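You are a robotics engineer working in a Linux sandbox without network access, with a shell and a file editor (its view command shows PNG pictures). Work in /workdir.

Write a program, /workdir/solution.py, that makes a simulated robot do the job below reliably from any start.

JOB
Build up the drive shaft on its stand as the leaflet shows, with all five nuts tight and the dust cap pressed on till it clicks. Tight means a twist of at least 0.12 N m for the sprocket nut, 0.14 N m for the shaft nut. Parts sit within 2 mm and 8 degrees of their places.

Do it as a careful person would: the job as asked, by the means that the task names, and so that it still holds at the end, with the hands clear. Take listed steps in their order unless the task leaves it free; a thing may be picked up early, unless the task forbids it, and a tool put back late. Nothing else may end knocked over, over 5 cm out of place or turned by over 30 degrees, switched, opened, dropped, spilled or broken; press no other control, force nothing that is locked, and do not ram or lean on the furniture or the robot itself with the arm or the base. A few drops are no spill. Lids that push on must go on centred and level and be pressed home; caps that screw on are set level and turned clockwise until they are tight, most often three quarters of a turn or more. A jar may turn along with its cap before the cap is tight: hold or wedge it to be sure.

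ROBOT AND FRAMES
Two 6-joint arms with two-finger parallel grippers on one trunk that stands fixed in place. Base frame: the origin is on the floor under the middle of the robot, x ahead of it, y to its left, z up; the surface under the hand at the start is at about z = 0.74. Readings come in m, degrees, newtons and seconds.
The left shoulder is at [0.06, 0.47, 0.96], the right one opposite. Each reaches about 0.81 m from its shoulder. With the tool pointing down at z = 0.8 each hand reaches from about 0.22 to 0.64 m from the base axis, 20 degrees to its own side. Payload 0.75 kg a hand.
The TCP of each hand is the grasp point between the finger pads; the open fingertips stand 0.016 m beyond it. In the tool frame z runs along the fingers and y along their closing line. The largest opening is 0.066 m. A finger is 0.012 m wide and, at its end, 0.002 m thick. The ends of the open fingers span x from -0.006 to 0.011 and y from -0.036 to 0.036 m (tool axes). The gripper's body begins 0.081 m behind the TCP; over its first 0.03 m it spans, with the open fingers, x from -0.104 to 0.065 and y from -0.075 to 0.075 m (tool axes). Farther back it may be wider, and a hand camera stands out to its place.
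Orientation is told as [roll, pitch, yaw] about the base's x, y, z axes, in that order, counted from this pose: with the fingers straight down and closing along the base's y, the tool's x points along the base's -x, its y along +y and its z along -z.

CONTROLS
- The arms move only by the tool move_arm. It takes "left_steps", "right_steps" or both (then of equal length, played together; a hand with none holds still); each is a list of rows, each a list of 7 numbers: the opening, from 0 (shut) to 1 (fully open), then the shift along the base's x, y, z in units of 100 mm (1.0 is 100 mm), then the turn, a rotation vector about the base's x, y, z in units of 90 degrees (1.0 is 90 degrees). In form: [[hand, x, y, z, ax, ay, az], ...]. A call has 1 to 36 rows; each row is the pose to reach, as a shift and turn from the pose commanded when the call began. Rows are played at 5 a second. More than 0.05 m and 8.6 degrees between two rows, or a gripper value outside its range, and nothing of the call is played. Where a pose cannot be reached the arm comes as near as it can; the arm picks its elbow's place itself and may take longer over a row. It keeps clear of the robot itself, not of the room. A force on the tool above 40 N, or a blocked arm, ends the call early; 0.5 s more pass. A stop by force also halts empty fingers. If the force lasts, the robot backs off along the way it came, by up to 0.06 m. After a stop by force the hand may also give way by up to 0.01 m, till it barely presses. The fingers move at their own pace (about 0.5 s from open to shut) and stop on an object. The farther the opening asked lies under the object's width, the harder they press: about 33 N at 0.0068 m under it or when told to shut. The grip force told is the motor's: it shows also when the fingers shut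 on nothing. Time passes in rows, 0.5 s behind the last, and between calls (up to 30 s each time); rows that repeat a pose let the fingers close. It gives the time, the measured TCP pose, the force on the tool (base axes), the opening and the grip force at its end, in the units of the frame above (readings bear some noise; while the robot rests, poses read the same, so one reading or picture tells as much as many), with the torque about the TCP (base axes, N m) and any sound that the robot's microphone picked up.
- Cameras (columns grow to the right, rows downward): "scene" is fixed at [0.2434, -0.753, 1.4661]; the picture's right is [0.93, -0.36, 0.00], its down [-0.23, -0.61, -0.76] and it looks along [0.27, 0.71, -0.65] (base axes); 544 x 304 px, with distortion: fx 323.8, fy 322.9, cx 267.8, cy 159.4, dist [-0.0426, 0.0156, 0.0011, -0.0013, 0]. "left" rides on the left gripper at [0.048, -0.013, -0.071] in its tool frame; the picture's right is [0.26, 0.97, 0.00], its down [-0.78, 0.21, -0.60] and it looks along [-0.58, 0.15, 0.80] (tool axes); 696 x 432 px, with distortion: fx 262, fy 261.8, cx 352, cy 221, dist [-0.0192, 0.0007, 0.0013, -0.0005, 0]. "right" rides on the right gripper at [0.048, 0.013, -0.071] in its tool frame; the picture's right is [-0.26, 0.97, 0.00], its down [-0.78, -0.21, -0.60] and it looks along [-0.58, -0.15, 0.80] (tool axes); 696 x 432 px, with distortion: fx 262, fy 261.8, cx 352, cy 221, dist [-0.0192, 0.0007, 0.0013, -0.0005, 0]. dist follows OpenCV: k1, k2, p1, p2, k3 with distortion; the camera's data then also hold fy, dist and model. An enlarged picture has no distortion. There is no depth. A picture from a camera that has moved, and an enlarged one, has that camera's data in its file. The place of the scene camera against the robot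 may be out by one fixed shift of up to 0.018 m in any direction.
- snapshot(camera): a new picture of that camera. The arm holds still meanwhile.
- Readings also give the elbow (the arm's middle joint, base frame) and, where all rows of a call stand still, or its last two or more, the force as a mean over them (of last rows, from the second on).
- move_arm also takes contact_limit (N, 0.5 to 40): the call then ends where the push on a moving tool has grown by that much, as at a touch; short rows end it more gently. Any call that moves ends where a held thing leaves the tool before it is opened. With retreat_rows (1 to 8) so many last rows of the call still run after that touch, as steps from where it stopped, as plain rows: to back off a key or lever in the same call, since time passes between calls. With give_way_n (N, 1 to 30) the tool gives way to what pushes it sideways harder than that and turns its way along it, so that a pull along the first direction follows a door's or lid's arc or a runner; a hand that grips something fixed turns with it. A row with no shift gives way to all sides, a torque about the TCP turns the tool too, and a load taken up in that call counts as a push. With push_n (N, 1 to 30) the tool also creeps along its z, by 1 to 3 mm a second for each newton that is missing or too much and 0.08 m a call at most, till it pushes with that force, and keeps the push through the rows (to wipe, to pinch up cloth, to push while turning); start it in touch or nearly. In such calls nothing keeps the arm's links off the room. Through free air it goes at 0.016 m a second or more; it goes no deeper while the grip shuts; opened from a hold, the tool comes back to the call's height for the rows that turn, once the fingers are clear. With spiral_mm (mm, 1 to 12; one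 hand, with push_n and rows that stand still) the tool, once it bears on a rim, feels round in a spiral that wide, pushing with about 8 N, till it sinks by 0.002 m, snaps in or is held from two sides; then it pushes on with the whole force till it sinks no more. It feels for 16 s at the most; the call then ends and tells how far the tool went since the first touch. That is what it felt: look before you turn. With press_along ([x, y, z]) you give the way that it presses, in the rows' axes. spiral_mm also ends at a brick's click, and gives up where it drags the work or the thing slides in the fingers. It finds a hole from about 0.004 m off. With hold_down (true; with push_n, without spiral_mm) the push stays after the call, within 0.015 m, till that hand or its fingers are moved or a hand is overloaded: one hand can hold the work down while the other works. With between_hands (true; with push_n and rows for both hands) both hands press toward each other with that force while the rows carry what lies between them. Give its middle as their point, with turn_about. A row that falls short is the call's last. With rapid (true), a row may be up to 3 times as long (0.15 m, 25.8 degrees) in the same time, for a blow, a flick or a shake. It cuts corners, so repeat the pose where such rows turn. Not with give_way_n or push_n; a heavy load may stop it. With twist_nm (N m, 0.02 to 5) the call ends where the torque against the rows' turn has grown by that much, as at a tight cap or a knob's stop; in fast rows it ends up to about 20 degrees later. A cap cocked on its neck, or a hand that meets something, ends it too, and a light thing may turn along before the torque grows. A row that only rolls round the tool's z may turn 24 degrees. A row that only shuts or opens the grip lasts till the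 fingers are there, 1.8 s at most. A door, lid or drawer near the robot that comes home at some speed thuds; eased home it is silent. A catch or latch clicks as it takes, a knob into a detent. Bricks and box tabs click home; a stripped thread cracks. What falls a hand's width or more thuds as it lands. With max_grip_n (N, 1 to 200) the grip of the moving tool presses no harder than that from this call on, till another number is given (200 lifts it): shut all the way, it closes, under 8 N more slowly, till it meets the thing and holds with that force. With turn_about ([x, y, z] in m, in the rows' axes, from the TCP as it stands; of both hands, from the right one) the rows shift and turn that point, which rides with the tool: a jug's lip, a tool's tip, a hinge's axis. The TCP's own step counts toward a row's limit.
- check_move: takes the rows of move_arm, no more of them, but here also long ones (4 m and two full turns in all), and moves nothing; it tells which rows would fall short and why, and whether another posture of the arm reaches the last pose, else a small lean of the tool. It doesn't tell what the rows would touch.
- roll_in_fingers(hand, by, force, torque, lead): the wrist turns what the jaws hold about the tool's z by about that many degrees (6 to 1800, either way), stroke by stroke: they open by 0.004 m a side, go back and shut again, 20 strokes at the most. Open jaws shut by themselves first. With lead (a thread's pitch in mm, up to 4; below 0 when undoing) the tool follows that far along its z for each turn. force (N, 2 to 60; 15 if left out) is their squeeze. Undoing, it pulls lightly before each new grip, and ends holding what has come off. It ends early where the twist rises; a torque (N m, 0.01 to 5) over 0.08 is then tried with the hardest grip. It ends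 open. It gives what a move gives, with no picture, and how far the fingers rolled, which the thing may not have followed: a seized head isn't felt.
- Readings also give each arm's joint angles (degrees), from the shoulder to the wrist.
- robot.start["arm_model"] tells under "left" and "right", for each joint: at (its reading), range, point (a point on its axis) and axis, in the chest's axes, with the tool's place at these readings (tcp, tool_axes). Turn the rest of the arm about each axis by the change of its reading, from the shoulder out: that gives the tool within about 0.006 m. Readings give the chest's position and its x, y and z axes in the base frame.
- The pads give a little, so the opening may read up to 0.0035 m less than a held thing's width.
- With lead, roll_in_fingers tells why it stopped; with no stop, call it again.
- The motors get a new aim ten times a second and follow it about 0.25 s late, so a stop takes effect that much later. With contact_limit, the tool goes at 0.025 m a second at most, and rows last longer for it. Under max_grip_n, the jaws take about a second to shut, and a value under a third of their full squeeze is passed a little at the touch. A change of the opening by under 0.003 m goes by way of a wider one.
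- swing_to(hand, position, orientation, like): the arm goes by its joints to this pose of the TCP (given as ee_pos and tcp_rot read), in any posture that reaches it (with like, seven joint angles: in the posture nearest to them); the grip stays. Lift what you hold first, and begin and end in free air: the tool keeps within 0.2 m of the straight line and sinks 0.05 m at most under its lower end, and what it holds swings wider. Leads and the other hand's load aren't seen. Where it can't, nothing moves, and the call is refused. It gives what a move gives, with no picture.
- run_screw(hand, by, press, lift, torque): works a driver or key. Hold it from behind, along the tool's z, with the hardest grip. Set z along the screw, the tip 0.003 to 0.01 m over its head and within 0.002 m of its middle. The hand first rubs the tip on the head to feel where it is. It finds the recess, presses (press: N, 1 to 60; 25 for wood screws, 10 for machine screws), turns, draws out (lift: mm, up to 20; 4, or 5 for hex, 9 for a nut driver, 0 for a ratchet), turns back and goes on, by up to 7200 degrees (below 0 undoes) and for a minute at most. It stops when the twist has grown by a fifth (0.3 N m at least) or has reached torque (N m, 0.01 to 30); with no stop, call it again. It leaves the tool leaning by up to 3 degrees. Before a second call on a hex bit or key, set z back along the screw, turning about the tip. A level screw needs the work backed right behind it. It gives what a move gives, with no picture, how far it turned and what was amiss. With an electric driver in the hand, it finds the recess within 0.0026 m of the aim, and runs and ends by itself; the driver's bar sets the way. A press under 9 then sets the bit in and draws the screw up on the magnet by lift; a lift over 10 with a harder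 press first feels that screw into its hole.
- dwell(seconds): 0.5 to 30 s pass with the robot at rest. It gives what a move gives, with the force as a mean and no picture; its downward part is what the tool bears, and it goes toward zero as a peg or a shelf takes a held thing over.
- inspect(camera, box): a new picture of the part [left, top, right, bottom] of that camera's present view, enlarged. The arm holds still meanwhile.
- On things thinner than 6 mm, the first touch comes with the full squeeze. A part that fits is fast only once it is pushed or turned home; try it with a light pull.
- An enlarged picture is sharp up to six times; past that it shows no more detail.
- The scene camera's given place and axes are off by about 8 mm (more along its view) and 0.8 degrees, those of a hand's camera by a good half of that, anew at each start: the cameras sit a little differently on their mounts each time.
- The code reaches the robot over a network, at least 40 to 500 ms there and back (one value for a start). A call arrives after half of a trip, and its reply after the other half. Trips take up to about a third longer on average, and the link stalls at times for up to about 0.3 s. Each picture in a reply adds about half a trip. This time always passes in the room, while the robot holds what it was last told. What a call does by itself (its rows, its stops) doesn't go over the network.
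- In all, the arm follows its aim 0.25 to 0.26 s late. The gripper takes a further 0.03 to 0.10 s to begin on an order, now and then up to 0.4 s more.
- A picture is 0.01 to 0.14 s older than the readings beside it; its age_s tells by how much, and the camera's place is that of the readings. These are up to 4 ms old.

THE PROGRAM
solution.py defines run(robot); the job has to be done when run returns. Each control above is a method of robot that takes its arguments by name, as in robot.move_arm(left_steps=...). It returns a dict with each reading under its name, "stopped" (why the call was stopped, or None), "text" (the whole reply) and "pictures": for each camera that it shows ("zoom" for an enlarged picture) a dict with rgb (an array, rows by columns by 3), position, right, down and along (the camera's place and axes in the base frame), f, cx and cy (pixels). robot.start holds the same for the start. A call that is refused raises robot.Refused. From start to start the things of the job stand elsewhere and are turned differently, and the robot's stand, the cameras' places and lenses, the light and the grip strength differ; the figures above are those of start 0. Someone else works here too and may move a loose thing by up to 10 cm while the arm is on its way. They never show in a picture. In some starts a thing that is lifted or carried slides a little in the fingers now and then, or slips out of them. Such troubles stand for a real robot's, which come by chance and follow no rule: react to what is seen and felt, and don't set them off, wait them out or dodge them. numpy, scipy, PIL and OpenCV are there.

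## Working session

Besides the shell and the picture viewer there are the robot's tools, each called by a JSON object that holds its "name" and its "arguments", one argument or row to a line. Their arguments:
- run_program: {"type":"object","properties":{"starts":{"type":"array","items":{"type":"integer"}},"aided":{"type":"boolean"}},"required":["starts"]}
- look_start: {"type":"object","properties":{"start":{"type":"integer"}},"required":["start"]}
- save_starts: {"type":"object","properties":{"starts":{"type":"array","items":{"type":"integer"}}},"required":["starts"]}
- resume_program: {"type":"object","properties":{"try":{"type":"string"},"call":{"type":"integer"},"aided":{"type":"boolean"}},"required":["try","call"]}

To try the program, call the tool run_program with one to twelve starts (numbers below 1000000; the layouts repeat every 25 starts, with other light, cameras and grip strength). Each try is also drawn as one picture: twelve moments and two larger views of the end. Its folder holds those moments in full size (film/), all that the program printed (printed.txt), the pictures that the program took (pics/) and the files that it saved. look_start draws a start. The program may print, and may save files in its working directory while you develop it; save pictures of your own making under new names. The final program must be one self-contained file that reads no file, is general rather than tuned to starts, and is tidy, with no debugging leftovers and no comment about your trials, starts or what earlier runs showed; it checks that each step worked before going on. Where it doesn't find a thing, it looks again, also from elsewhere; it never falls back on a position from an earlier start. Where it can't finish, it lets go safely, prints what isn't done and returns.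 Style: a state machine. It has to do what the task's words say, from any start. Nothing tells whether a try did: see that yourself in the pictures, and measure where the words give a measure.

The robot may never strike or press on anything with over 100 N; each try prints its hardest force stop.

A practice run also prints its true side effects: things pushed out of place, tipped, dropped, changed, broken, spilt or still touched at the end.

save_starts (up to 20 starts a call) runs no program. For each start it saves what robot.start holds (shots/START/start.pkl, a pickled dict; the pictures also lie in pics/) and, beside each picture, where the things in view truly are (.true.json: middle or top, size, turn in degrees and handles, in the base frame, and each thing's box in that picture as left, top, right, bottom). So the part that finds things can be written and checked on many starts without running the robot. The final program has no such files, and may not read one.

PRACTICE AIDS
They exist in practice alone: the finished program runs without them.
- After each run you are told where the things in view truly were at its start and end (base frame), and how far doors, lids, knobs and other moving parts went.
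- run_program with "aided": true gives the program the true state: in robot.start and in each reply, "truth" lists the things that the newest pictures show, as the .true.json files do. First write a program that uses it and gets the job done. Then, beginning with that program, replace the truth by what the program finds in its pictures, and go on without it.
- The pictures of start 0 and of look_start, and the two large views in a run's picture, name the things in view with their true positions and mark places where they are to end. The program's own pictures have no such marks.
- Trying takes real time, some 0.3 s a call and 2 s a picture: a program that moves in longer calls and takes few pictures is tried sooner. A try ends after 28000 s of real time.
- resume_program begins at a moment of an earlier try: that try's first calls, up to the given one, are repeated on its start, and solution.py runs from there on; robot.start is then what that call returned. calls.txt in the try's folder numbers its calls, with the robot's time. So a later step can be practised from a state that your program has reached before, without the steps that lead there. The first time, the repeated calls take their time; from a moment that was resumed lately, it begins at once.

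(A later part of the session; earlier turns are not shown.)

```bash
cd /workdir && cat src/m_find.py
```

```text
# ----------------------------------------------------------------------------
# Finding parts: their hues say where to try, their edges say what is there
# ----------------------------------------------------------------------------

HUES = {"mat": (0, 0), "wood": (0.45, -0.11), "grey": (0.28, 0.15), "gold": (0.3, -0.55),
        "blue": (-0.2, 0.65), "purple": (0.75, 0.85), "red": (1.15, 0.03)}
UNSEEN = len(HUES)
RECOGNISED, SEEN, WELL_SEEN = 0.39, 0.32, 0.55


def hues_of(view):
    """Each pixel's hue, judged against the mat's green."""
    light = np.log(cv2.GaussianBlur(view.rgb.astype(np.float32), (0, 0), 0.8) + 8)
    tint = light[..., ::2] - light[..., 1:2]
    green = tint[(tint[..., 0] < -0.13) & (tint[..., 1] < -0.04)]
    tint -= np.median(green, 0) if len(green) > 2000 else (-0.27, -0.19)
    return np.argmin([((tint - np.float32(hue)) ** 2).sum(2) for hue in HUES.values()], 0).astype(np.uint8)


def unexplained(cell, view, hues):
    """The hues, but UNSEEN on known things, and where grey may be the floor or the leaflet."""
    def enlarged(mask):
        mask = cv2.dilate(mask.reshape(pixels.shape[:2]).astype(np.uint8), np.ones((3, 3)))
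        return cv2.resize(mask, tuple(view.size), interpolation=cv2.INTER_NEAREST) > 0

    pixels = np.dstack(np.meshgrid(*(np.arange(1.5, size, 4) for size in view.size)))
    places = view.on_level(pixels, TABLE_TOP).reshape(-1, 3)
    x, y, _ = carry(inv(cell.board), places).T
    beyond = enlarged((x < TABLE_EDGE) | (x > LEAFLET_FOOT) & (np.abs(y) < 0.34))
    known = enlarged(~in_sight(places, view.T[:3, 3], cell.scenery() + view.fingers))
    return np.where(known | beyond & (hues == list(HUES).index("grey")), UNSEEN, hues)


def share_of_hue(views, maps, points, hue):
    """For each row of points, the share of their sightings that show this hue."""
    hits, sightings = np.zeros(len(points)), np.zeros(len(points))
    for view, hues in zip(views, maps):
        near = view.inside(view.project(points[:, 0]), -60)
        pixels = view.project(points[near])
        column, row = np.moveaxis(np.clip(pixels.round().astype(int), 0, view.size - 1), -1, 0)
        seen = np.where(view.inside(pixels), hues[row, column], UNSEEN)
        hits[near] += (seen == list(HUES).index(hue)).sum(1)
        sightings[near] += (seen != UNSEEN).sum(1)
    return hits / (sightings + 0.4 * points.shape[1])


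def board_edge(x, y):
    """How far a point on the board's axes lies beyond the board's edge, and the way out over it."""
    beyond = [BOARD[0, 0] - x, x - BOARD[1, 0], BOARD[0, 1] - y, y - BOARD[1, 1]]
    side = int(np.argmax(beyond))
    return beyond[side], along([math.pi, 0, -math.pi / 2, math.pi / 2][side])


def resting_poses(kind, x, y, fallen):
    """The poses, on the board's axes, in which a part can rest with its middle over this point."""
    beyond, out = board_edge(x, y)
    step, radius, half = -BOARD[0, 2], kind.radius, kind.height / 2
    level = 0.0 if beyond < 0 else -step
    ways = []
    if beyond < 4 * MM:
        ways.append((np.eye(3), 0.0))
    if beyond > radius - 4 * MM:
        ways.append((np.eye(3), -step))
    if -4 * MM < beyond < radius + half:
        tilt = 0.0
        for _ in range(4):
            tilt = math.atan2(step, max(beyond - half * math.sin(tilt), 0) + radius * math.cos(tilt))
        ways.append((turn(np.cross(UP, out) * tilt), -step))
    if kind is WASHER and norm(np.array([x, y, 0]) - np.mean(STICKS, 0)[:3, 3]) < 15 * MM:
        ways = [(np.eye(3), STICK.points[:, 2].max())]
    if fallen and not kind.reversible:
        ways += [(R @ OVER[:3, :3], low) for R, low in ways]
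    if kind.tall and kind is not CAP or fallen and kind in (CAP, BEARING, SHORT_SPACER, SHAFT_NUT):
        ways += [(turn_z(spin * DEG) @ turn_y(math.pi / 2), level) for spin in range(0, 360 if kind is BEARING else 180, 20)]
    return [pose(R, [x, y, low - ((kind.skin - half * UP) @ R[2]).min()]) @ inv(kind.middle) for R, low in ways]


def hue_probes(kind, lying):
    """Points within a part that are seen in its hue; bare steel shows it where it does not mirror the mat."""
    rises = (0.9, 0.9) if kind.hue == "grey" and not lying or kind is BEARING else (-0.7, 0.9)
    return np.array([place[:3, 3] + [*at, rise * half] for place, (radius, _, _, half) in kind.shape.hulls
                     if radius > 5 * MM and half > MM for rise in rises
                     for at in around(radius - (5.5 if kind is BEARING else 2) * MM, 12)])


def likely_poses(cell, kind, count, views, maps, spots, fallen):
    """The resting poses near the spots whose outlines are best filled with the kind's hues."""
    pitch = max(2.5 * MM, kind.radius / 12)
    x, y, _ = carry(inv(cell.board), spots).T
    grid = np.array(list(itertools.product(*(np.arange(v.min() - 0.03, v.max() + 0.03, pitch) for v in (x, y)), [0])))
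    grid = grid[(grid[:, 0] > TABLE_EDGE) & ((grid[:, 0] < LEAFLET_FOOT) | (np.abs(grid[:, 1]) > 0.28))]
    near = kind.middle[:3, 3] + np.array([[*at, -0.005] for at in around(0.7 * kind.radius, 8)])
    shares = share_of_hue(views, maps, carry(cell.board, grid[:, None] + near), kind.hue)
    grid = grid[np.argsort(-shares)[:min(1500, (shares > 0.12).sum())]]
    poses = np.array([cell.board @ T for x, y, _ in grid for T in resting_poses(kind, x, y, fallen)]).reshape(-1, 4, 4)
    lying = np.abs(poses[:, 2, 2]) < 0.4
    probes = np.where(lying[:, None, None], hue_probes(kind, True), hue_probes(kind, False))
    shares = share_of_hue(views, maps, probes @ poses[:, :3, :3].transpose(0, 2, 1) + poses[:, None, :3, 3], kind.hue)
    centres, chosen, places = (poses @ kind.middle)[:, :3, 3], [], 0
    while places < count and shares.max(initial=0) > 0.2:
        best = shares.argmax()
        here = np.linalg.norm(centres - centres[best], axis=1) < kind.shape.extent
        rivals = np.where(here & (shares > (0.5 if fallen else 0.72) * shares[best]), shares, 0)
        for _ in range(14 if fallen else 4):
            if rivals.max() > 0:
                pick = rivals.argmax()
                chosen.append(poses[pick])
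                rivals[(poses[:, :3, 2] @ poses[pick, :3, 2] > 0.99) | lying & (lying[pick] and not fallen)] = 0
        shares[here], places = 0, places + 1
    return chosen + [turned_over(kind, T) for T in chosen if abs(T[2, 2]) < 0.4 and not kind.reversible]


def unspun(T, like, period=None):
    """The pose T turned about its own axis till it is most like another: by whole periods, or freely."""
    spin = heading(like[:3, 0] @ swing(T[:3, 2], like[:3, 2]) @ T[:3, :2])
    return T @ pose(turn_z(spin - wrap(spin, period) if period else spin))


def fit_shape(kind, T, views, hiding, shift, tilt, height=None, spun=False):
    """Fits a part to the views, starting at T; returns its pose and how well the pictures bear it out.

    With spun, its turn about its own axis is unknown and is searched for.
    """
    frame = Frame(T @ kind.middle, shift, tilt, max(tilt, 10 * DEG) if spun else tilt, height)
    body = Body(kind.shape, frame, inv(kind.middle))
    bodies = [body, *hiding]
    reaches = np.geomspace(max(2 * shift, 1.5 * MM), 0.6 * MM, 6)

    def try_spins(spins, tolerance):
        start, marks = frame.T, []
        for spin in spins:
            frame.T = start @ pose(turn_z(spin))
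            marks.append(agreement(views, body, bodies, tolerance)[0])
        best = pose(turn_z(spins[int(np.argmax(marks))]))
        frame.T, frame.prior = start @ best, frame.prior @ best

    if spun and kind.period:
        fit(views, bodies, reaches[:3 if kind.wide else 1])
        try_spins(np.arange(0, kind.alike - 0.01, min(1.5 * MM / kind.radius, 12 * DEG)), 0.9 * MM)
        fit(views, bodies, reaches[1:])
        try_spins(np.arange(0, kind.period - 0.01, kind.alike), 0.3 * MM)
    else:
        fit(views, bodies, reaches)
    return unspun(body.T, T, kind.period), agreement(views, body, bodies)[0]


def best_views(kind, T, views, scenery):
    """The views that show most of a part at T, each free to give a little."""
    def shown(view):
        points = carry(T, kind.skin[::3])
        points = points[view.inside(view.project(points))]
        share = in_sight(points, view.T[:3, 3], scenery + view.fingers).sum() / len(kind.skin[::3])
        return share ** 2 * view.scale_at(T[:3, 3]) * (share > 0.5)

    chosen = []
    for mark, k in sorted(((shown(view), k) for k, view in enumerate(views)), reverse=True)[:3]:
        if mark > 0:
            chosen.append(copy.copy(views[k]))
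            chosen[-1].frame = Frame(views[k].frame.T, 1.2 * MM, 0.02 * DEG)
    return chosen


def levelled(cell, kind, T):
    """A pose that is nearly flat on the mat or the table, made quite so; any other, kept above the table."""
    x, y, _ = carry(inv(cell.board), (T @ kind.middle)[:3, 3])
    for rest in resting_poses(kind, x, y, False)[:1]:
        if rest[2, 2] == 1 and angle_between(T[:3, 2], UP) < 4 * DEG and abs((cell.board @ rest - T)[2, 3]) < 4 * MM:
            return pose(turn_z(heading(T[:, 0])), (cell.board @ rest)[:3, 3])
    level = MAT_TOP if board_edge(x, y)[0] < -kind.radius else TABLE_TOP
    return shifted(T, max(0.0, level - carry(T, kind.shape.points)[:, 2].min()) * UP)


def best_fit(kind, starts, more, view, hiding, *leeway):
    """The best fit to one view from any of the starts, or from more of them if those leave doubt."""
    best = starts[0], 0.0
    for k, T in enumerate(starts + more):
        if k < len(starts) or best[1] < WELL_SEEN:
            best = max(best, fit_shape(kind, T, [view], hiding, *leeway), key=lambda found: found[1])
    return best


def refit(cell, part, view):
    """Fits a loose part to a close view of it; returns its pose and how well the view bears it out."""
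    kind, flat = part.kind, part.T[2, 2] > 0.9999
    starts = [part.T] + [turned_over(kind, part.T)] * (part.lying and not kind.reversible)
    more = [shifted(part.T, 3 * MM * along(a * DEG)) for a in (0, 120, 240)]
    T, score = best_fit(kind, starts, more, view, cell.scenery(without=part),
                        2.5 * MM, (1.5 if flat else 4) * DEG, (1.2 if flat else 2) * MM, not part.lying)
    return levelled(cell, kind, T), score


def recognise(cell, views, hues, spots, kinds, fallen):
    """Adds to the cell's parts the best finds of these kinds (one for each entry); returns their kinds."""
    maps, scenery = [unexplained(cell, *each) for each in zip(views, hues)], cell.scenery()
    found, added = [], []
    for kind in dict.fromkeys(kinds):
        for T in likely_poses(cell, kind, kinds.count(kind) + 2, views, maps, spots, fallen):
            seen = best_views(kind, T, views, scenery)
            if seen:
                T, score = fit_shape(kind, T, seen, scenery, 2 * MM + kind.radius / 15, 5 * DEG, 1.5 * MM, abs(T[2, 2]) > 0.4)
                part = Part(kind, levelled(cell, kind, T))
                doubts = [other for other in cell.doubted if other.kind is kind and norm(other.centre - part.centre) < 6 * MM]
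                part.shunned = [hand for other in doubts for hand in other.shunned]
                found.append((score - 0.06 * len(doubts), part))
    for score, part in sorted(found, key=lambda each: -each[0]):
        if score > (SEEN if fallen else RECOGNISED) and added.count(part.kind) < kinds.count(part.kind) \
                and not any(part.overlaps(other) for other in cell.parts):
            cell.parts.append(part)
            added.append(part.kind)
            note("found", part.kind.name, score, part.centre * 1e3, math.acos(part.T[2, 2]) / DEG)  # dev
    return added


def find_parts(cell, views, spots, fallen=False):
    """Searches the views for the parts whose places are not known, large ones first."""
    hues = [hues_of(view) for view in views]
    for least, most in ((30 * MM, 1.0), (18 * MM, 30 * MM), (0.0, 18 * MM)):
        while True:
            kinds = [kind for kind in cell.missing() if least < kind.radius <= most]
            if not kinds or not recognise(cell, views, hues, spots, kinds, fallen):
                break
```

```bash
cd /workdir; wc -l src/*.py; cat src/f_arm.py
```

```text
   103 src/a_geom.py
   174 src/b_model.py
   137 src/c_parts.py
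   234 src/d_fit.py
   110 src/e_kin.py
   288 src/f_arm.py
    89 src/g_stand.py
   151 src/h_space.py
   181 src/i_cell.py
   365 src/j_plan.py
    59 src/l_survey.py
   223 src/m_find.py
   114 src/n_hands.py
   223 src/o_mount.py
   143 src/p_screw.py
   256 src/z_job.py
  2850 total


# ----------------------------------------------------------------------------
# Driving an arm. Each joint sticks within a band, so its aim has to lead it
# ----------------------------------------------------------------------------

STICKING = np.array([0.15, 0.76, 0.37, 0.11, 0.14, 0.09]) * DEG
SAG = np.array([0, 1.7, 0, 0, 0, 0]) * DEG
JITTER = np.array([0.4 * MM] * 3 + [0.1 * DEG] * 3)
STIFFNESS = np.array([43, 265, 227, 78, 37, 10.4])
FULL_OPENING, SWAY = 66 * MM, 2.2 * MM
FINGERS = {side: finger_shape(side) for side in (-1, 1)}


class Trouble(Exception):
    """A step did not work; the state machine decides what comes next."""


class Stopped(Trouble):
    """The robot ended a move early."""


class Leads:
    """How far the joints' aims have to lead the angles at which they are to rest: a Kalman filter.

    Its state holds the drift of the robot's own aim (shift and turn), each joint's sticking, and its further lag.
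    """

    def __init__(self, hand):
        self.hand, self.state = hand, np.r_[-5 * MM * UP, np.zeros(3), STICKING, np.zeros(6)]
        self.doubt = np.diag(np.r_[8 * JITTER, 0.2 * STICKING, 0.3 * STICKING] ** 2)

    def terms(self, q, way):
        J = jacobian(self.hand, q)
        return np.c_[np.linalg.solve(J.T @ J + 1e-6 * np.eye(6), J.T), np.diag(way), np.eye(6)]

    def aim(self, q, way):
        return q + self.terms(q, way) @ self.state - SAG * math.sin(q[1] + ELBOW_SET)

    def age(self, jitters, travel=0.0):
        """Grows the doubt by so many calls' jitter, and by a move of the joints this long."""
        lag = STICKING * math.hypot(0.05, 0.43 * min(travel / (20 * DEG), 1))
        self.doubt += np.diag(np.r_[jitters * JITTER, np.zeros(6), lag] ** 2)

    def after_stop(self, q, moving):
        """The robot's own aim after a stop at q: a moving arm is told to stay where it is, and so loses its lead."""
        lead = self.aim(q, np.zeros(6)) - q
        lost = jacobian(self.hand, q) @ lead
        self.age(12)
        self.doubt[:6, :6] += np.outer(lost, lost) / 4
        return q + lead * (0.1 if moving else 1.0)

    def learn(self, aim, q, way):
        """Takes in where the joints have come to rest in free air."""
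        H, miss = self.terms(q, way), np.clip(aim - self.aim(q, way), -3 * DEG, 3 * DEG)
        noise = (H[:, :6] * JITTER ** 2) @ H[:, :6].T \
            + np.diag((0.05 * DEG) ** 2 + (STICKING * np.where(np.abs(way) == 1, 0.08, 0.6)) ** 2)
        if miss @ np.linalg.solve(H @ self.doubt @ H.T + noise, miss) > 30:
            self.age(5)
        gain = np.linalg.solve(H @ self.doubt @ H.T + noise, H @ self.doubt).T
        self.state, self.doubt = self.state + gain @ miss, self.doubt - gain @ H @ self.doubt


class Arm:
    def __init__(self, robot, hand):
        self.robot, self.hand, self.model = robot, hand, ArmModel(hand)
        self.mount = self.told_mount = nominal_mount(hand)
        self.first_picture = robot.start["pictures"][hand]
        self.sounds, self.strength = [], 33.0
        self.note(robot.start)
        self.aim, self.way, self.leads = self.q.copy(), np.zeros(6), Leads(hand)
        self.opening = 1.0
        self.held, self.hold = None, None

    def note(self, reply):
        self.reply, self.q = reply, read_joints(reply, self.hand)
        self.refine(read_hand(reply, self.hand))
        self.gap = reply[self.hand + "_finger_gap"]
        self.squeeze = reply[self.hand + "_grasp_force"]
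        self.force = np.array(reply.get(self.hand + "_mean force", reply[self.hand + "_ft_force"]))
        self.torque = np.array(reply[self.hand + "_wrist_torque"])
        self.sounds += [str(reply["heard"])] if reply.get("heard") else []

    def refine(self, told):
        """The joint angles are told coarsely; a told pose of the hand gives them more finely."""
        J = jacobian(self.hand, self.q) * np.array([1, 1, 1, 0.3, 0.3, 0.3])[:, None]
        miss = difference(told, chain(self.hand, self.q)[0]) * [1, 1, 1, 0.3, 0.3, 0.3]
        self.q = self.q + np.linalg.solve(J.T @ J + 1e-5 * np.eye(6), J.T @ miss)

    @property
    def T(self):
        return self.model.hand_at(self.q)

    def joints_for(self, T):
        q = self.model.joints_for(T)
        if q is None:
            raise Trouble(f"the {self.hand} arm cannot reach {T[:3, 3].round(3)}")
        return q

    def send(self, aims, rapid=False):
        """Plays joint aims as rows."""
        steps, last = [], self.aim
        for aim in aims:
            size = difference(self.tool_pose(aim), self.tool_pose(last)) / (3 if rapid else 1)
            count = math.ceil(max(norm(size[:3]) / 0.046, norm(size[3:]) / (8.2 * DEG), 1))
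            steps += [last + (aim - last) * (k + 1) / count for k in range(count)]
            last = aim
        for first in range(0, len(steps), 36):
            origin, part, before = self.tool_pose(self.aim), steps[first:first + 36], self.q
            rows = [[float(self.opening), *(difference(self.tool_pose(aim), origin) * ([10] * 3 + [2 / math.pi] * 3))]
                    for aim in part]
            self.note(self.robot.move_arm(**{self.hand + "_steps": rows, **({"rapid": True} if rapid else {})}))
            self.leads.age(0.66, np.abs(part[-1] - self.aim).max())
            self.aim = part[-1]
            reason = self.reply["stopped"] or next((name for name in self.reply if "out of reach" in name), None)
            if reason:
                self.way = np.zeros(6)
                self.aim = self.leads.after_stop(self.q, self.reply["stopped"] and np.abs(self.q - before).max() > 0.3 * DEG)
                raise Stopped(f"the {self.hand} arm was stopped: {reason}")

    def tool_pose(self, q):
        return chain(self.hand, q)[0] @ inv(TCP_TO_HAND)

    def follow(self, path, learn=True, sway=0.0, gap=None, rapid=False):
        """Moves through these joint angles, one a row, after taking the fingers to gap if that is given.

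        With sway the wrist rocks the fingertips to and fro by so much.
        """
        path, start, before, aims = np.array(path), self.q, self.way.copy(), []
        rocking = np.r_[np.zeros(3), np.linalg.lstsq(jacobian(self.hand, start)[3:, 3:], self.T[:3, 1], 0.02)[0]] / WRIST
        if gap is not None:
            self.opening, aims = gap / FULL_OPENING, [self.aim]
        for k, q in enumerate(path):
            ahead = path[min(k + (0 if rapid else 2), len(path) - 1)] - (path[k - 1] if k else start)
            self.way = np.where(np.abs(ahead) > 0.025 * DEG, np.sign(ahead), self.way)
            if k == 0 and (self.way != before)[:3].any() and np.abs(path[-1] - start).max() < 15 * DEG:
                aims.append(self.leads.aim(start, 0.8 * self.way))
            aims.append(self.leads.aim(q, self.way) - sway * rocking * (-1) ** ((len(path) - k) // 2))
        self.way = np.where(np.abs(path[-1] - start) > 0.025 * DEG, self.way, 0.5 * self.way)
        aims[-1] = self.leads.aim(path[-1], self.way)
        self.send(aims, rapid)
        if learn:
            self.learn()

    def learn(self):
        self.leads.learn(self.aim, self.q, self.way)

    def straight(self, T, pace):
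        """The joint angles along a straight way to T, gentle at both ends; pace is the longest step."""
        start, step = self.T, difference(T, self.T)
        shares = eased(max(norm(step[:3]) / pace, norm(step[3:]) / (6.5 * DEG)))
        return [self.joints_for(nudged(start, share * step)) for share in shares]

    def sweep(self, corners):
        """The joint angles along turns of all joints from corner to corner."""
        path, start = [], self.q
        for q in corners:
            size = difference(chain(self.hand, q)[0], chain(self.hand, start)[0])
            rows = max(norm(size[:3]) / 0.04, norm(size[3:]) / (8 * DEG), np.abs(q - start).max() / (12 * DEG))
            path += [start + share * (q - start) for share in eased(rows)]
            start = q
        return path

    def move(self, T, pace=0.012, learn=True):
        self.follow(self.straight(T, pace), learn)

    def descend(self, T):
        """Moves down to T through what should be free air; tells whether it was."""
        leads = copy.deepcopy(self.leads)
        for leeway in (5.5 * MM, 3.5 * MM):
            self.move(T)
            note("descend", self.above(T) * 1e3, self.force) if self.above(T) > leeway or leeway < 4 * MM else 0  # dev
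            if self.above(T) < leeway:
                return True
        self.leads = leads
        return False

    def thread(self, guide, by, rows):
        """Moves up or down the vertical through the pose guide, with a rocking wrist; returns how far it got."""
        was = self.above(guide)
        self.follow([self.joints_for(shifted(guide, (was + by * (k + 1) / rows) * UP)) for k in range(rows)], False, SWAY)
        return self.above(guide) - was

    def above(self, T):
        return self.T[2, 3] - T[2, 3]

    def settle(self, T, within, askew=0.6 * DEG):
        """Corrects till the hand rests near T, mostly by the joints that stick least.

        within gives the leeway in mm: across the fingers, along their closing line and in height.
        """
        level = turn_z(math.pi / 2 - heading(T[:, 1]))
        weight = np.kron(np.eye(2), level) / np.r_[np.array(within) * MM, [askew] * 3][:, None]
        for _ in range(6):
            miss = weight @ difference(T, self.T)
            if np.abs(miss).max() < 1:
                return
            J = weight @ jacobian(self.hand, self.q + self.model.zeros)
            options = []
            for held in ([], [1], [2], [1, 2]):
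                free = [j for j in range(6) if j not in held]
                step = np.zeros(6)
                step[free] = np.linalg.solve(J[:, free].T @ J[:, free] + np.eye(len(free)) / (2 * DEG) ** 2,
                                             J[:, free].T @ miss)
                turning_back = sum(step[j] * self.way[j] < 0 for j in (1, 2))
                options.append((norm(miss - J @ step) ** 2 + 0.1 * len(free) + 0.25 * turning_back, step))
            self.follow([self.q + min(options, key=lambda option: option[0])[1]])

    def push(self, force, T):
        """Aims past T so that the soft joints bear down on what the hand touches with this force."""
        q = self.joints_for(T)
        strain = jacobian(self.hand, q + self.model.zeros)[2] * -force / STIFFNESS
        self.way = np.where(np.abs(strain) > 0.3 * DEG, np.sign(strain), self.way)
        aim = self.leads.aim(q, self.way) + strain
        self.send([self.aim + share * (aim - self.aim) for share in (0.3, 0.7, 1, 1, 1)])

    def set_gap(self, gap):
        self.opening = np.clip(gap / FULL_OPENING, 0, 1)
        self.send([self.aim] * 2)

    def correct(self, seeming):
        """Shifts the arm's model so that what seemed this far out of its place is in it."""
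        self.model = ArmModel(self.hand, self.model.errors - np.r_[np.zeros(6), seeming, np.zeros(9)])

    def fingers(self, frame, matched=False, gap=None):
        return [Body(shape, frame, pose(None, [0, side * (gap or self.gap) / 2, 0]), matched,
                     -0.2 * MM if matched else 0.5 * MM) for side, shape in FINGERS.items()]

    def window(self, T, centre, radius):
        """The camera's view with the hand at T, and the box in it that holds this sphere."""
        wide = View(self.first_picture, Frame(T), self.mount)
        middle = wide.project(centre)
        oblique = 1 + 0.6 * norm((middle - wide.centre) / wide.f) ** 2
        half = np.clip(radius * wide.scale_at(centre) * oblique / (wide.size[1] / 2), 1 / 6, 1) * wide.size / 2
        middle = np.clip(middle, half, wide.size - half)
        return wide, np.r_[middle - half, middle + half].round()

    def look(self, centre=None, radius=None):
        """A picture from the hand's camera, enlarged about a sphere if one is given; its frame is the hand's."""
        if centre is None:
            reply = self.robot.snapshot(camera=self.hand)
            picture = dict(reply["pictures"][self.hand])
            picture.update(cx=picture["cx"] - 0.5, cy=picture["cy"] - 0.5)
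        else:
            reply = self.robot.inspect(camera=self.hand, box=[int(x) for x in self.window(self.T, centre, radius)[1]])
            picture = reply["pictures"]["zoom"]
        self.sounds += [str(reply["heard"])] if reply.get("heard") else []
        self.refine(read_camera(picture) @ inv(self.told_mount))
        view = View(picture, Frame(self.T), self.mount)
        view.arm, view.q, view.fingers = self, self.q, self.fingers(view.frame)
        view.picture = picture  # dev
        return view

    def measure_mount(self):
        """Finds how the camera sits on the hand from the look of the fingers."""
        self.set_gap(0.6 * FULL_OPENING)
        view = self.look(self.T[:3, 3], 0.034)
        fingers = self.fingers(Frame(np.eye(4)), matched=True)
        view.offset, view.fingers, results = np.eye(4), [], []
        for shift in itertools.product((-4 * MM, 4 * MM), repeat=3):
            view.frame = Frame(self.told_mount, 5 * MM, 0.35 * DEG)
            view.frame.T = shifted(self.told_mount, shift)
            fit([view], fingers, np.array([6, 4, 2, 1, 0.5]) * MM)
            results.append((np.mean([agreement([view], body, fingers)[0] for body in fingers]), view.frame.T))
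        score, mount = max(results, key=lambda result: result[0])
        self.set_gap(FULL_OPENING)
        if score > 0.45:
            self.mount = mount
        return score > 0.45


def eased(rows):
    """Shares of a way, one a row, for so many full steps and a gentle start and end."""
    count = max(1, math.ceil(rows + min(rows, 2.0) * 0.75))
    speeds = np.minimum(np.minimum(np.arange(count), np.arange(count)[::-1]) + 1.0, 2.5)
    return np.cumsum(speeds) / speeds.sum()


def hand_pose(place, azimuth, lean=0.0):
    """The fingers point down, leaned out toward azimuth, and close across that direction."""
    return pose(turn_z(azimuth) @ turn_y(-lean) @ TOOL_DOWN, place)


def viewing_pose(arm, target, azimuth, dip, distance, roll=0.0, raised=0.0):
    """A pose of the hand whose camera sees target from this direction, raised above the picture's middle."""
    R = hand_pose(target, azimuth, 55 * DEG - dip + raised)[:3, :3] @ turn_z(roll)
    eye = target - distance * (along(azimuth) * math.cos(dip) - UP * math.sin(dip))
    return pose(R, eye - R @ arm.mount[:3, 3])
```

```bash
cd /workdir; cat src/l_survey.py src/m_find.py
```

```text
# ----------------------------------------------------------------------------
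# Looking over the table
# ----------------------------------------------------------------------------

SURVEY_RADIUS = 0.11


def table_spots(cell, middle=None, radius=None):
    """Points over the table where a part may lie, all or those near a middle."""
    ahead, aside = (0.17, 0.41) if middle is None else (0.25, 0.52)
    grid = np.array(list(itertools.product(np.arange(-0.24, ahead, 0.025), np.arange(-0.5, 0.51, 0.025), [0.005])))
    grid = grid[(np.abs(grid[:, 1]) < aside) & ((grid[:, 0] < 0.17) | (np.abs(grid[:, 1]) > 0.3))]
    spots = carry(cell.board, grid)
    local = np.abs(carry(inv(cell.stand.T), spots))
    spots = spots[(local[:, 0] > 0.07) | (local[:, 1] > 0.085)]
    return spots if middle is None else spots[np.linalg.norm((spots - middle)[:, :2], axis=1) < radius]


def lookouts(cell, spots, twist, dips):
    """Poses from which a hand's camera can look at the spots: arm, pose, target and the spots shown."""
    space, scenery, targets, found = cell.space(), cell.scenery(), [], []
    for spot in sorted(spots, key=lambda spot: norm(spot - spots.mean(0))):
        if all(norm(spot - target) > 0.09 for target in targets):
            targets.append(spot)
    for arm, target, dip, swung in itertools.product(cell.arms.values(), targets, dips, (-25, 25)):
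        azimuth = heading(target - shoulder(arm.hand)) + (swung + twist) * DEG
        T = viewing_pose(arm, target, azimuth, dip * DEG, 0.33, 0, 22 * DEG)
        q = arm.model.easy_joints(T)
        if q is not None and min(space.room(arm, q, FULL_OPENING)) > 0.035:
            wide, box = arm.window(T, target, SURVEY_RADIUS)
            pixels, eye = wide.project(spots), wide.T[:3, 3]
            border = 0.025 * wide.scale_at(target)
            shown = ((pixels > box[:2] + border) & (pixels < box[2:] - border)).all(1)
            for shift in 0.015 * np.array([[1, 0, 0], [-0.5, 0.87, 0], [-0.5, -0.87, 0]]):
                shown[shown] = in_sight(spots[shown] + shift, eye, scenery + arm.fingers(wide.frame, gap=FULL_OPENING))
            found.append((arm, T, target, shown))
    return found


def survey(cell, spots, attempt):
    """Pictures that show each of the spots twice, as far as that can be done; each attempt looks from other places."""
    options = lookouts(cell, spots, (0, 12, -12)[attempt % 3], ((55, 72), (42, 62))[attempt % 2])
    need, chosen, views = np.full(len(spots), 1.0), [], []
    while options and len(chosen) < 14:
        best = max(range(len(options)), key=lambda k: need[options[k][3]].sum())
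        if len(chosen) > 1 and need[options[best][3]].sum() < 3.5:
            break
        chosen.append(options.pop(best))
        need[chosen[-1][3]] = np.where(need[chosen[-1][3]] == 1, 0.3, 0)
    for arm in sorted(cell.arms.values(), key=cell.parked):
        mine = [option for option in chosen if option[0] is arm]
        while mine:
            nearest = min(range(len(mine)), key=lambda k: np.abs(arm.joints_for(mine[k][1]) - arm.q).max())
            _, T, target, _ = mine.pop(nearest)
            cell.travel(arm, T, FULL_OPENING)
            views.append(arm.look(target, SURVEY_RADIUS))
    return views


# ----------------------------------------------------------------------------
# Finding parts: their hues say where to try, their edges say what is there
# ----------------------------------------------------------------------------

HUES = {"mat": (0, 0), "wood": (0.45, -0.11), "grey": (0.28, 0.15), "gold": (0.3, -0.55),
        "blue": (-0.2, 0.65), "purple": (0.75, 0.85), "red": (1.15, 0.03)}
UNSEEN = len(HUES)
RECOGNISED, SEEN, WELL_SEEN = 0.39, 0.32, 0.55


def hues_of(view):
    """Each pixel's hue, judged against the mat's green."""
    light = np.log(cv2.GaussianBlur(view.rgb.astype(np.float32), (0, 0), 0.8) + 8)
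    tint = light[..., ::2] - light[..., 1:2]
    green = tint[(tint[..., 0] < -0.13) & (tint[..., 1] < -0.04)]
    tint -= np.median(green, 0) if len(green) > 2000 else (-0.27, -0.19)
    return np.argmin([((tint - np.float32(hue)) ** 2).sum(2) for hue in HUES.values()], 0).astype(np.uint8)


def unexplained(cell, view, hues):
    """The hues, but UNSEEN on known things, and where grey may be the floor or the leaflet."""
    def enlarged(mask):
        mask = cv2.dilate(mask.reshape(pixels.shape[:2]).astype(np.uint8), np.ones((3, 3)))
        return cv2.resize(mask, tuple(view.size), interpolation=cv2.INTER_NEAREST) > 0

    pixels = np.dstack(np.meshgrid(*(np.arange(1.5, size, 4) for size in view.size)))
    places = view.on_level(pixels, TABLE_TOP).reshape(-1, 3)
    x, y, _ = carry(inv(cell.board), places).T
    beyond = enlarged((x < TABLE_EDGE) | (x > LEAFLET_FOOT) & (np.abs(y) < 0.34))
    known = enlarged(~in_sight(places, view.T[:3, 3], cell.scenery() + view.fingers))
    return np.where(known | beyond & (hues == list(HUES).index("grey")), UNSEEN, hues)


def share_of_hue(views, maps, points, hue):
    """For each row of points, the share of their sightings that show this hue."""
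    hits, sightings = np.zeros(len(points)), np.zeros(len(points))
    for view, hues in zip(views, maps):
        near = view.inside(view.project(points[:, 0]), -60)
        pixels = view.project(points[near])
        column, row = np.moveaxis(np.clip(pixels.round().astype(int), 0, view.size - 1), -1, 0)
        seen = np.where(view.inside(pixels), hues[row, column], UNSEEN)
        hits[near] += (seen == list(HUES).index(hue)).sum(1)
        sightings[near] += (seen != UNSEEN).sum(1)
    return hits / (sightings + 0.4 * points.shape[1])


def board_edge(x, y):
    """How far a point on the board's axes lies beyond the board's edge, and the way out over it."""
    beyond = [BOARD[0, 0] - x, x - BOARD[1, 0], BOARD[0, 1] - y, y - BOARD[1, 1]]
    side = int(np.argmax(beyond))
    return beyond[side], along([math.pi, 0, -math.pi / 2, math.pi / 2][side])


def resting_poses(kind, x, y, fallen):
    """The poses, on the board's axes, in which a part can rest with its middle over this point."""
    beyond, out = board_edge(x, y)
    step, radius, half = -BOARD[0, 2], kind.radius, kind.height / 2
    level = 0.0 if beyond < 0 else -step
    ways = []
    if beyond < 4 * MM:
        ways.append((np.eye(3), 0.0))
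    if beyond > radius - 4 * MM:
        ways.append((np.eye(3), -step))
    if -4 * MM < beyond < radius + half:
        tilt = 0.0
        for _ in range(4):
            tilt = math.atan2(step, max(beyond - half * math.sin(tilt), 0) + radius * math.cos(tilt))
        ways.append((turn(np.cross(UP, out) * tilt), -step))
    if kind is WASHER and norm(np.array([x, y, 0]) - np.mean(STICKS, 0)[:3, 3]) < 15 * MM:
        ways = [(np.eye(3), STICK.points[:, 2].max())]
    if fallen and not kind.reversible:
        ways += [(R @ OVER[:3, :3], low) for R, low in ways]
    if kind.tall and kind is not CAP or fallen and kind in (CAP, BEARING, SHORT_SPACER, SHAFT_NUT):
        ways += [(turn_z(spin * DEG) @ turn_y(math.pi / 2), level) for spin in range(0, 360 if kind is BEARING else 180, 20)]
    return [pose(R, [x, y, low - ((kind.skin - half * UP) @ R[2]).min()]) @ inv(kind.middle) for R, low in ways]


def hue_probes(kind, lying):
    """Points within a part that are seen in its hue; bare steel shows it where it does not mirror the mat."""
    rises = (0.9, 0.9) if kind.hue == "grey" and not lying or kind is BEARING else (-0.7, 0.9)
    return np.array([place[:3, 3] + [*at, rise * half] for place, (radius, _, _, half) in kind.shape.hulls
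                     if radius > 5 * MM and half > MM for rise in rises
                     for at in around(radius - (5.5 if kind is BEARING else 2) * MM, 12)])


def likely_poses(cell, kind, count, views, maps, spots, fallen):
    """The resting poses near the spots whose outlines are best filled with the kind's hues."""
    pitch = max(2.5 * MM, kind.radius / 12)
    x, y, _ = carry(inv(cell.board), spots).T
    grid = np.array(list(itertools.product(*(np.arange(v.min() - 0.03, v.max() + 0.03, pitch) for v in (x, y)), [0])))
    grid = grid[(grid[:, 0] > TABLE_EDGE) & ((grid[:, 0] < LEAFLET_FOOT) | (np.abs(grid[:, 1]) > 0.28))]
    near = kind.middle[:3, 3] + np.array([[*at, -0.005] for at in around(0.7 * kind.radius, 8)])
    shares = share_of_hue(views, maps, carry(cell.board, grid[:, None] + near), kind.hue)
    grid = grid[np.argsort(-shares)[:min(1500, (shares > 0.12).sum())]]
    poses = np.array([cell.board @ T for x, y, _ in grid for T in resting_poses(kind, x, y, fallen)]).reshape(-1, 4, 4)
    lying = np.abs(poses[:, 2, 2]) < 0.4
    probes = np.where(lying[:, None, None], hue_probes(kind, True), hue_probes(kind, False))
    shares = share_of_hue(views, maps, probes @ poses[:, :3, :3].transpose(0, 2, 1) + poses[:, None, :3, 3], kind.hue)
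    centres, chosen, places = (poses @ kind.middle)[:, :3, 3], [], 0
    while places < count and shares.max(initial=0) > 0.2:
        best = shares.argmax()
        here = np.linalg.norm(centres - centres[best], axis=1) < kind.shape.extent
        rivals = np.where(here & (shares > (0.5 if fallen else 0.72) * shares[best]), shares, 0)
        for _ in range(14 if fallen else 4):
            if rivals.max() > 0:
                pick = rivals.argmax()
                chosen.append(poses[pick])
                rivals[(poses[:, :3, 2] @ poses[pick, :3, 2] > 0.99) | lying & (lying[pick] and not fallen)] = 0
        shares[here], places = 0, places + 1
    return chosen + [turned_over(kind, T) for T in chosen if abs(T[2, 2]) < 0.4 and not kind.reversible]


def unspun(T, like, period=None):
    """The pose T turned about its own axis till it is most like another: by whole periods, or freely."""
    spin = heading(like[:3, 0] @ swing(T[:3, 2], like[:3, 2]) @ T[:3, :2])
    return T @ pose(turn_z(spin - wrap(spin, period) if period else spin))


def fit_shape(kind, T, views, hiding, shift, tilt, height=None, spun=False):
    """Fits a part to the views, starting at T; returns its pose and how well the pictures bear it out.

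    With spun, its turn about its own axis is unknown and is searched for.
    """
    frame = Frame(T @ kind.middle, shift, tilt, max(tilt, 10 * DEG) if spun else tilt, height)
    body = Body(kind.shape, frame, inv(kind.middle))
    bodies = [body, *hiding]
    reaches = np.geomspace(max(2 * shift, 1.5 * MM), 0.6 * MM, 6)

    def try_spins(spins, tolerance):
        start, marks = frame.T, []
        for spin in spins:
            frame.T = start @ pose(turn_z(spin))
            marks.append(agreement(views, body, bodies, tolerance)[0])
        best = pose(turn_z(spins[int(np.argmax(marks))]))
        frame.T, frame.prior = start @ best, frame.prior @ best

    if spun and kind.period:
        fit(views, bodies, reaches[:3 if kind.wide else 1])
        try_spins(np.arange(0, kind.alike - 0.01, min(1.5 * MM / kind.radius, 12 * DEG)), 0.9 * MM)
        fit(views, bodies, reaches[1:])
        try_spins(np.arange(0, kind.period - 0.01, kind.alike), 0.3 * MM)
    else:
        fit(views, bodies, reaches)
    return unspun(body.T, T, kind.period), agreement(views, body, bodies)[0]


def best_views(kind, T, views, scenery):
    """The views that show most of a part at T, each free to give a little."""
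    def shown(view):
        points = carry(T, kind.skin[::3])
        points = points[view.inside(view.project(points))]
        share = in_sight(points, view.T[:3, 3], scenery + view.fingers).sum() / len(kind.skin[::3])
        return share ** 2 * view.scale_at(T[:3, 3]) * (share > 0.5)

    chosen = []
    for mark, k in sorted(((shown(view), k) for k, view in enumerate(views)), reverse=True)[:3]:
        if mark > 0:
            chosen.append(copy.copy(views[k]))
            chosen[-1].frame = Frame(views[k].frame.T, 1.2 * MM, 0.02 * DEG)
    return chosen


def levelled(cell, kind, T):
    """A pose that is nearly flat on the mat or the table, made quite so; any other, kept above the table."""
    x, y, _ = carry(inv(cell.board), (T @ kind.middle)[:3, 3])
    for rest in resting_poses(kind, x, y, False)[:1]:
        if rest[2, 2] == 1 and angle_between(T[:3, 2], UP) < 4 * DEG and abs((cell.board @ rest - T)[2, 3]) < 4 * MM:
            return pose(turn_z(heading(T[:, 0])), (cell.board @ rest)[:3, 3])
    level = MAT_TOP if board_edge(x, y)[0] < -kind.radius else TABLE_TOP
    return shifted(T, max(0.0, level - carry(T, kind.shape.points)[:, 2].min()) * UP)


def best_fit(kind, starts, more, view, hiding, *leeway):
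    """The best fit to one view from any of the starts, or from more of them if those leave doubt."""
    best = starts[0], 0.0
    for k, T in enumerate(starts + more):
        if k < len(starts) or best[1] < WELL_SEEN:
            best = max(best, fit_shape(kind, T, [view], hiding, *leeway), key=lambda found: found[1])
    return best


def refit(cell, part, view):
    """Fits a loose part to a close view of it; returns its pose and how well the view bears it out."""
    kind, flat = part.kind, part.T[2, 2] > 0.9999
    starts = [part.T] + [turned_over(kind, part.T)] * (part.lying and not kind.reversible)
    more = [shifted(part.T, 3 * MM * along(a * DEG)) for a in (0, 120, 240)]
    T, score = best_fit(kind, starts, more, view, cell.scenery(without=part),
                        2.5 * MM, (1.5 if flat else 4) * DEG, (1.2 if flat else 2) * MM, not part.lying)
    return levelled(cell, kind, T), score


def recognise(cell, views, hues, spots, kinds, fallen):
    """Adds to the cell's parts the best finds of these kinds (one for each entry); returns their kinds."""
    maps, scenery = [unexplained(cell, *each) for each in zip(views, hues)], cell.scenery()
    found, added = [], []
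    for kind in dict.fromkeys(kinds):
        for T in likely_poses(cell, kind, kinds.count(kind) + 2, views, maps, spots, fallen):
            seen = best_views(kind, T, views, scenery)
            if seen:
                T, score = fit_shape(kind, T, seen, scenery, 2 * MM + kind.radius / 15, 5 * DEG, 1.5 * MM, abs(T[2, 2]) > 0.4)
                part = Part(kind, levelled(cell, kind, T))
                doubts = [other for other in cell.doubted if other.kind is kind and norm(other.centre - part.centre) < 6 * MM]
                part.shunned = [hand for other in doubts for hand in other.shunned]
                found.append((score - 0.06 * len(doubts), part))
    for score, part in sorted(found, key=lambda each: -each[0]):
        if score > (SEEN if fallen else RECOGNISED) and added.count(part.kind) < kinds.count(part.kind) \
                and not any(part.overlaps(other) for other in cell.parts):
            cell.parts.append(part)
            added.append(part.kind)
            note("found", part.kind.name, score, part.centre * 1e3, math.acos(part.T[2, 2]) / DEG)  # dev
    return added


def find_parts(cell, views, spots, fallen=False):
    """Searches the views for the parts whose places are not known, large ones first."""
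    hues = [hues_of(view) for view in views]
    for least, most in ((30 * MM, 1.0), (18 * MM, 30 * MM), (0.0, 18 * MM)):
        while True:
            kinds = [kind for kind in cell.missing() if least < kind.radius <= most]
            if not kinds or not recognise(cell, views, hues, spots, kinds, fallen):
                break
```

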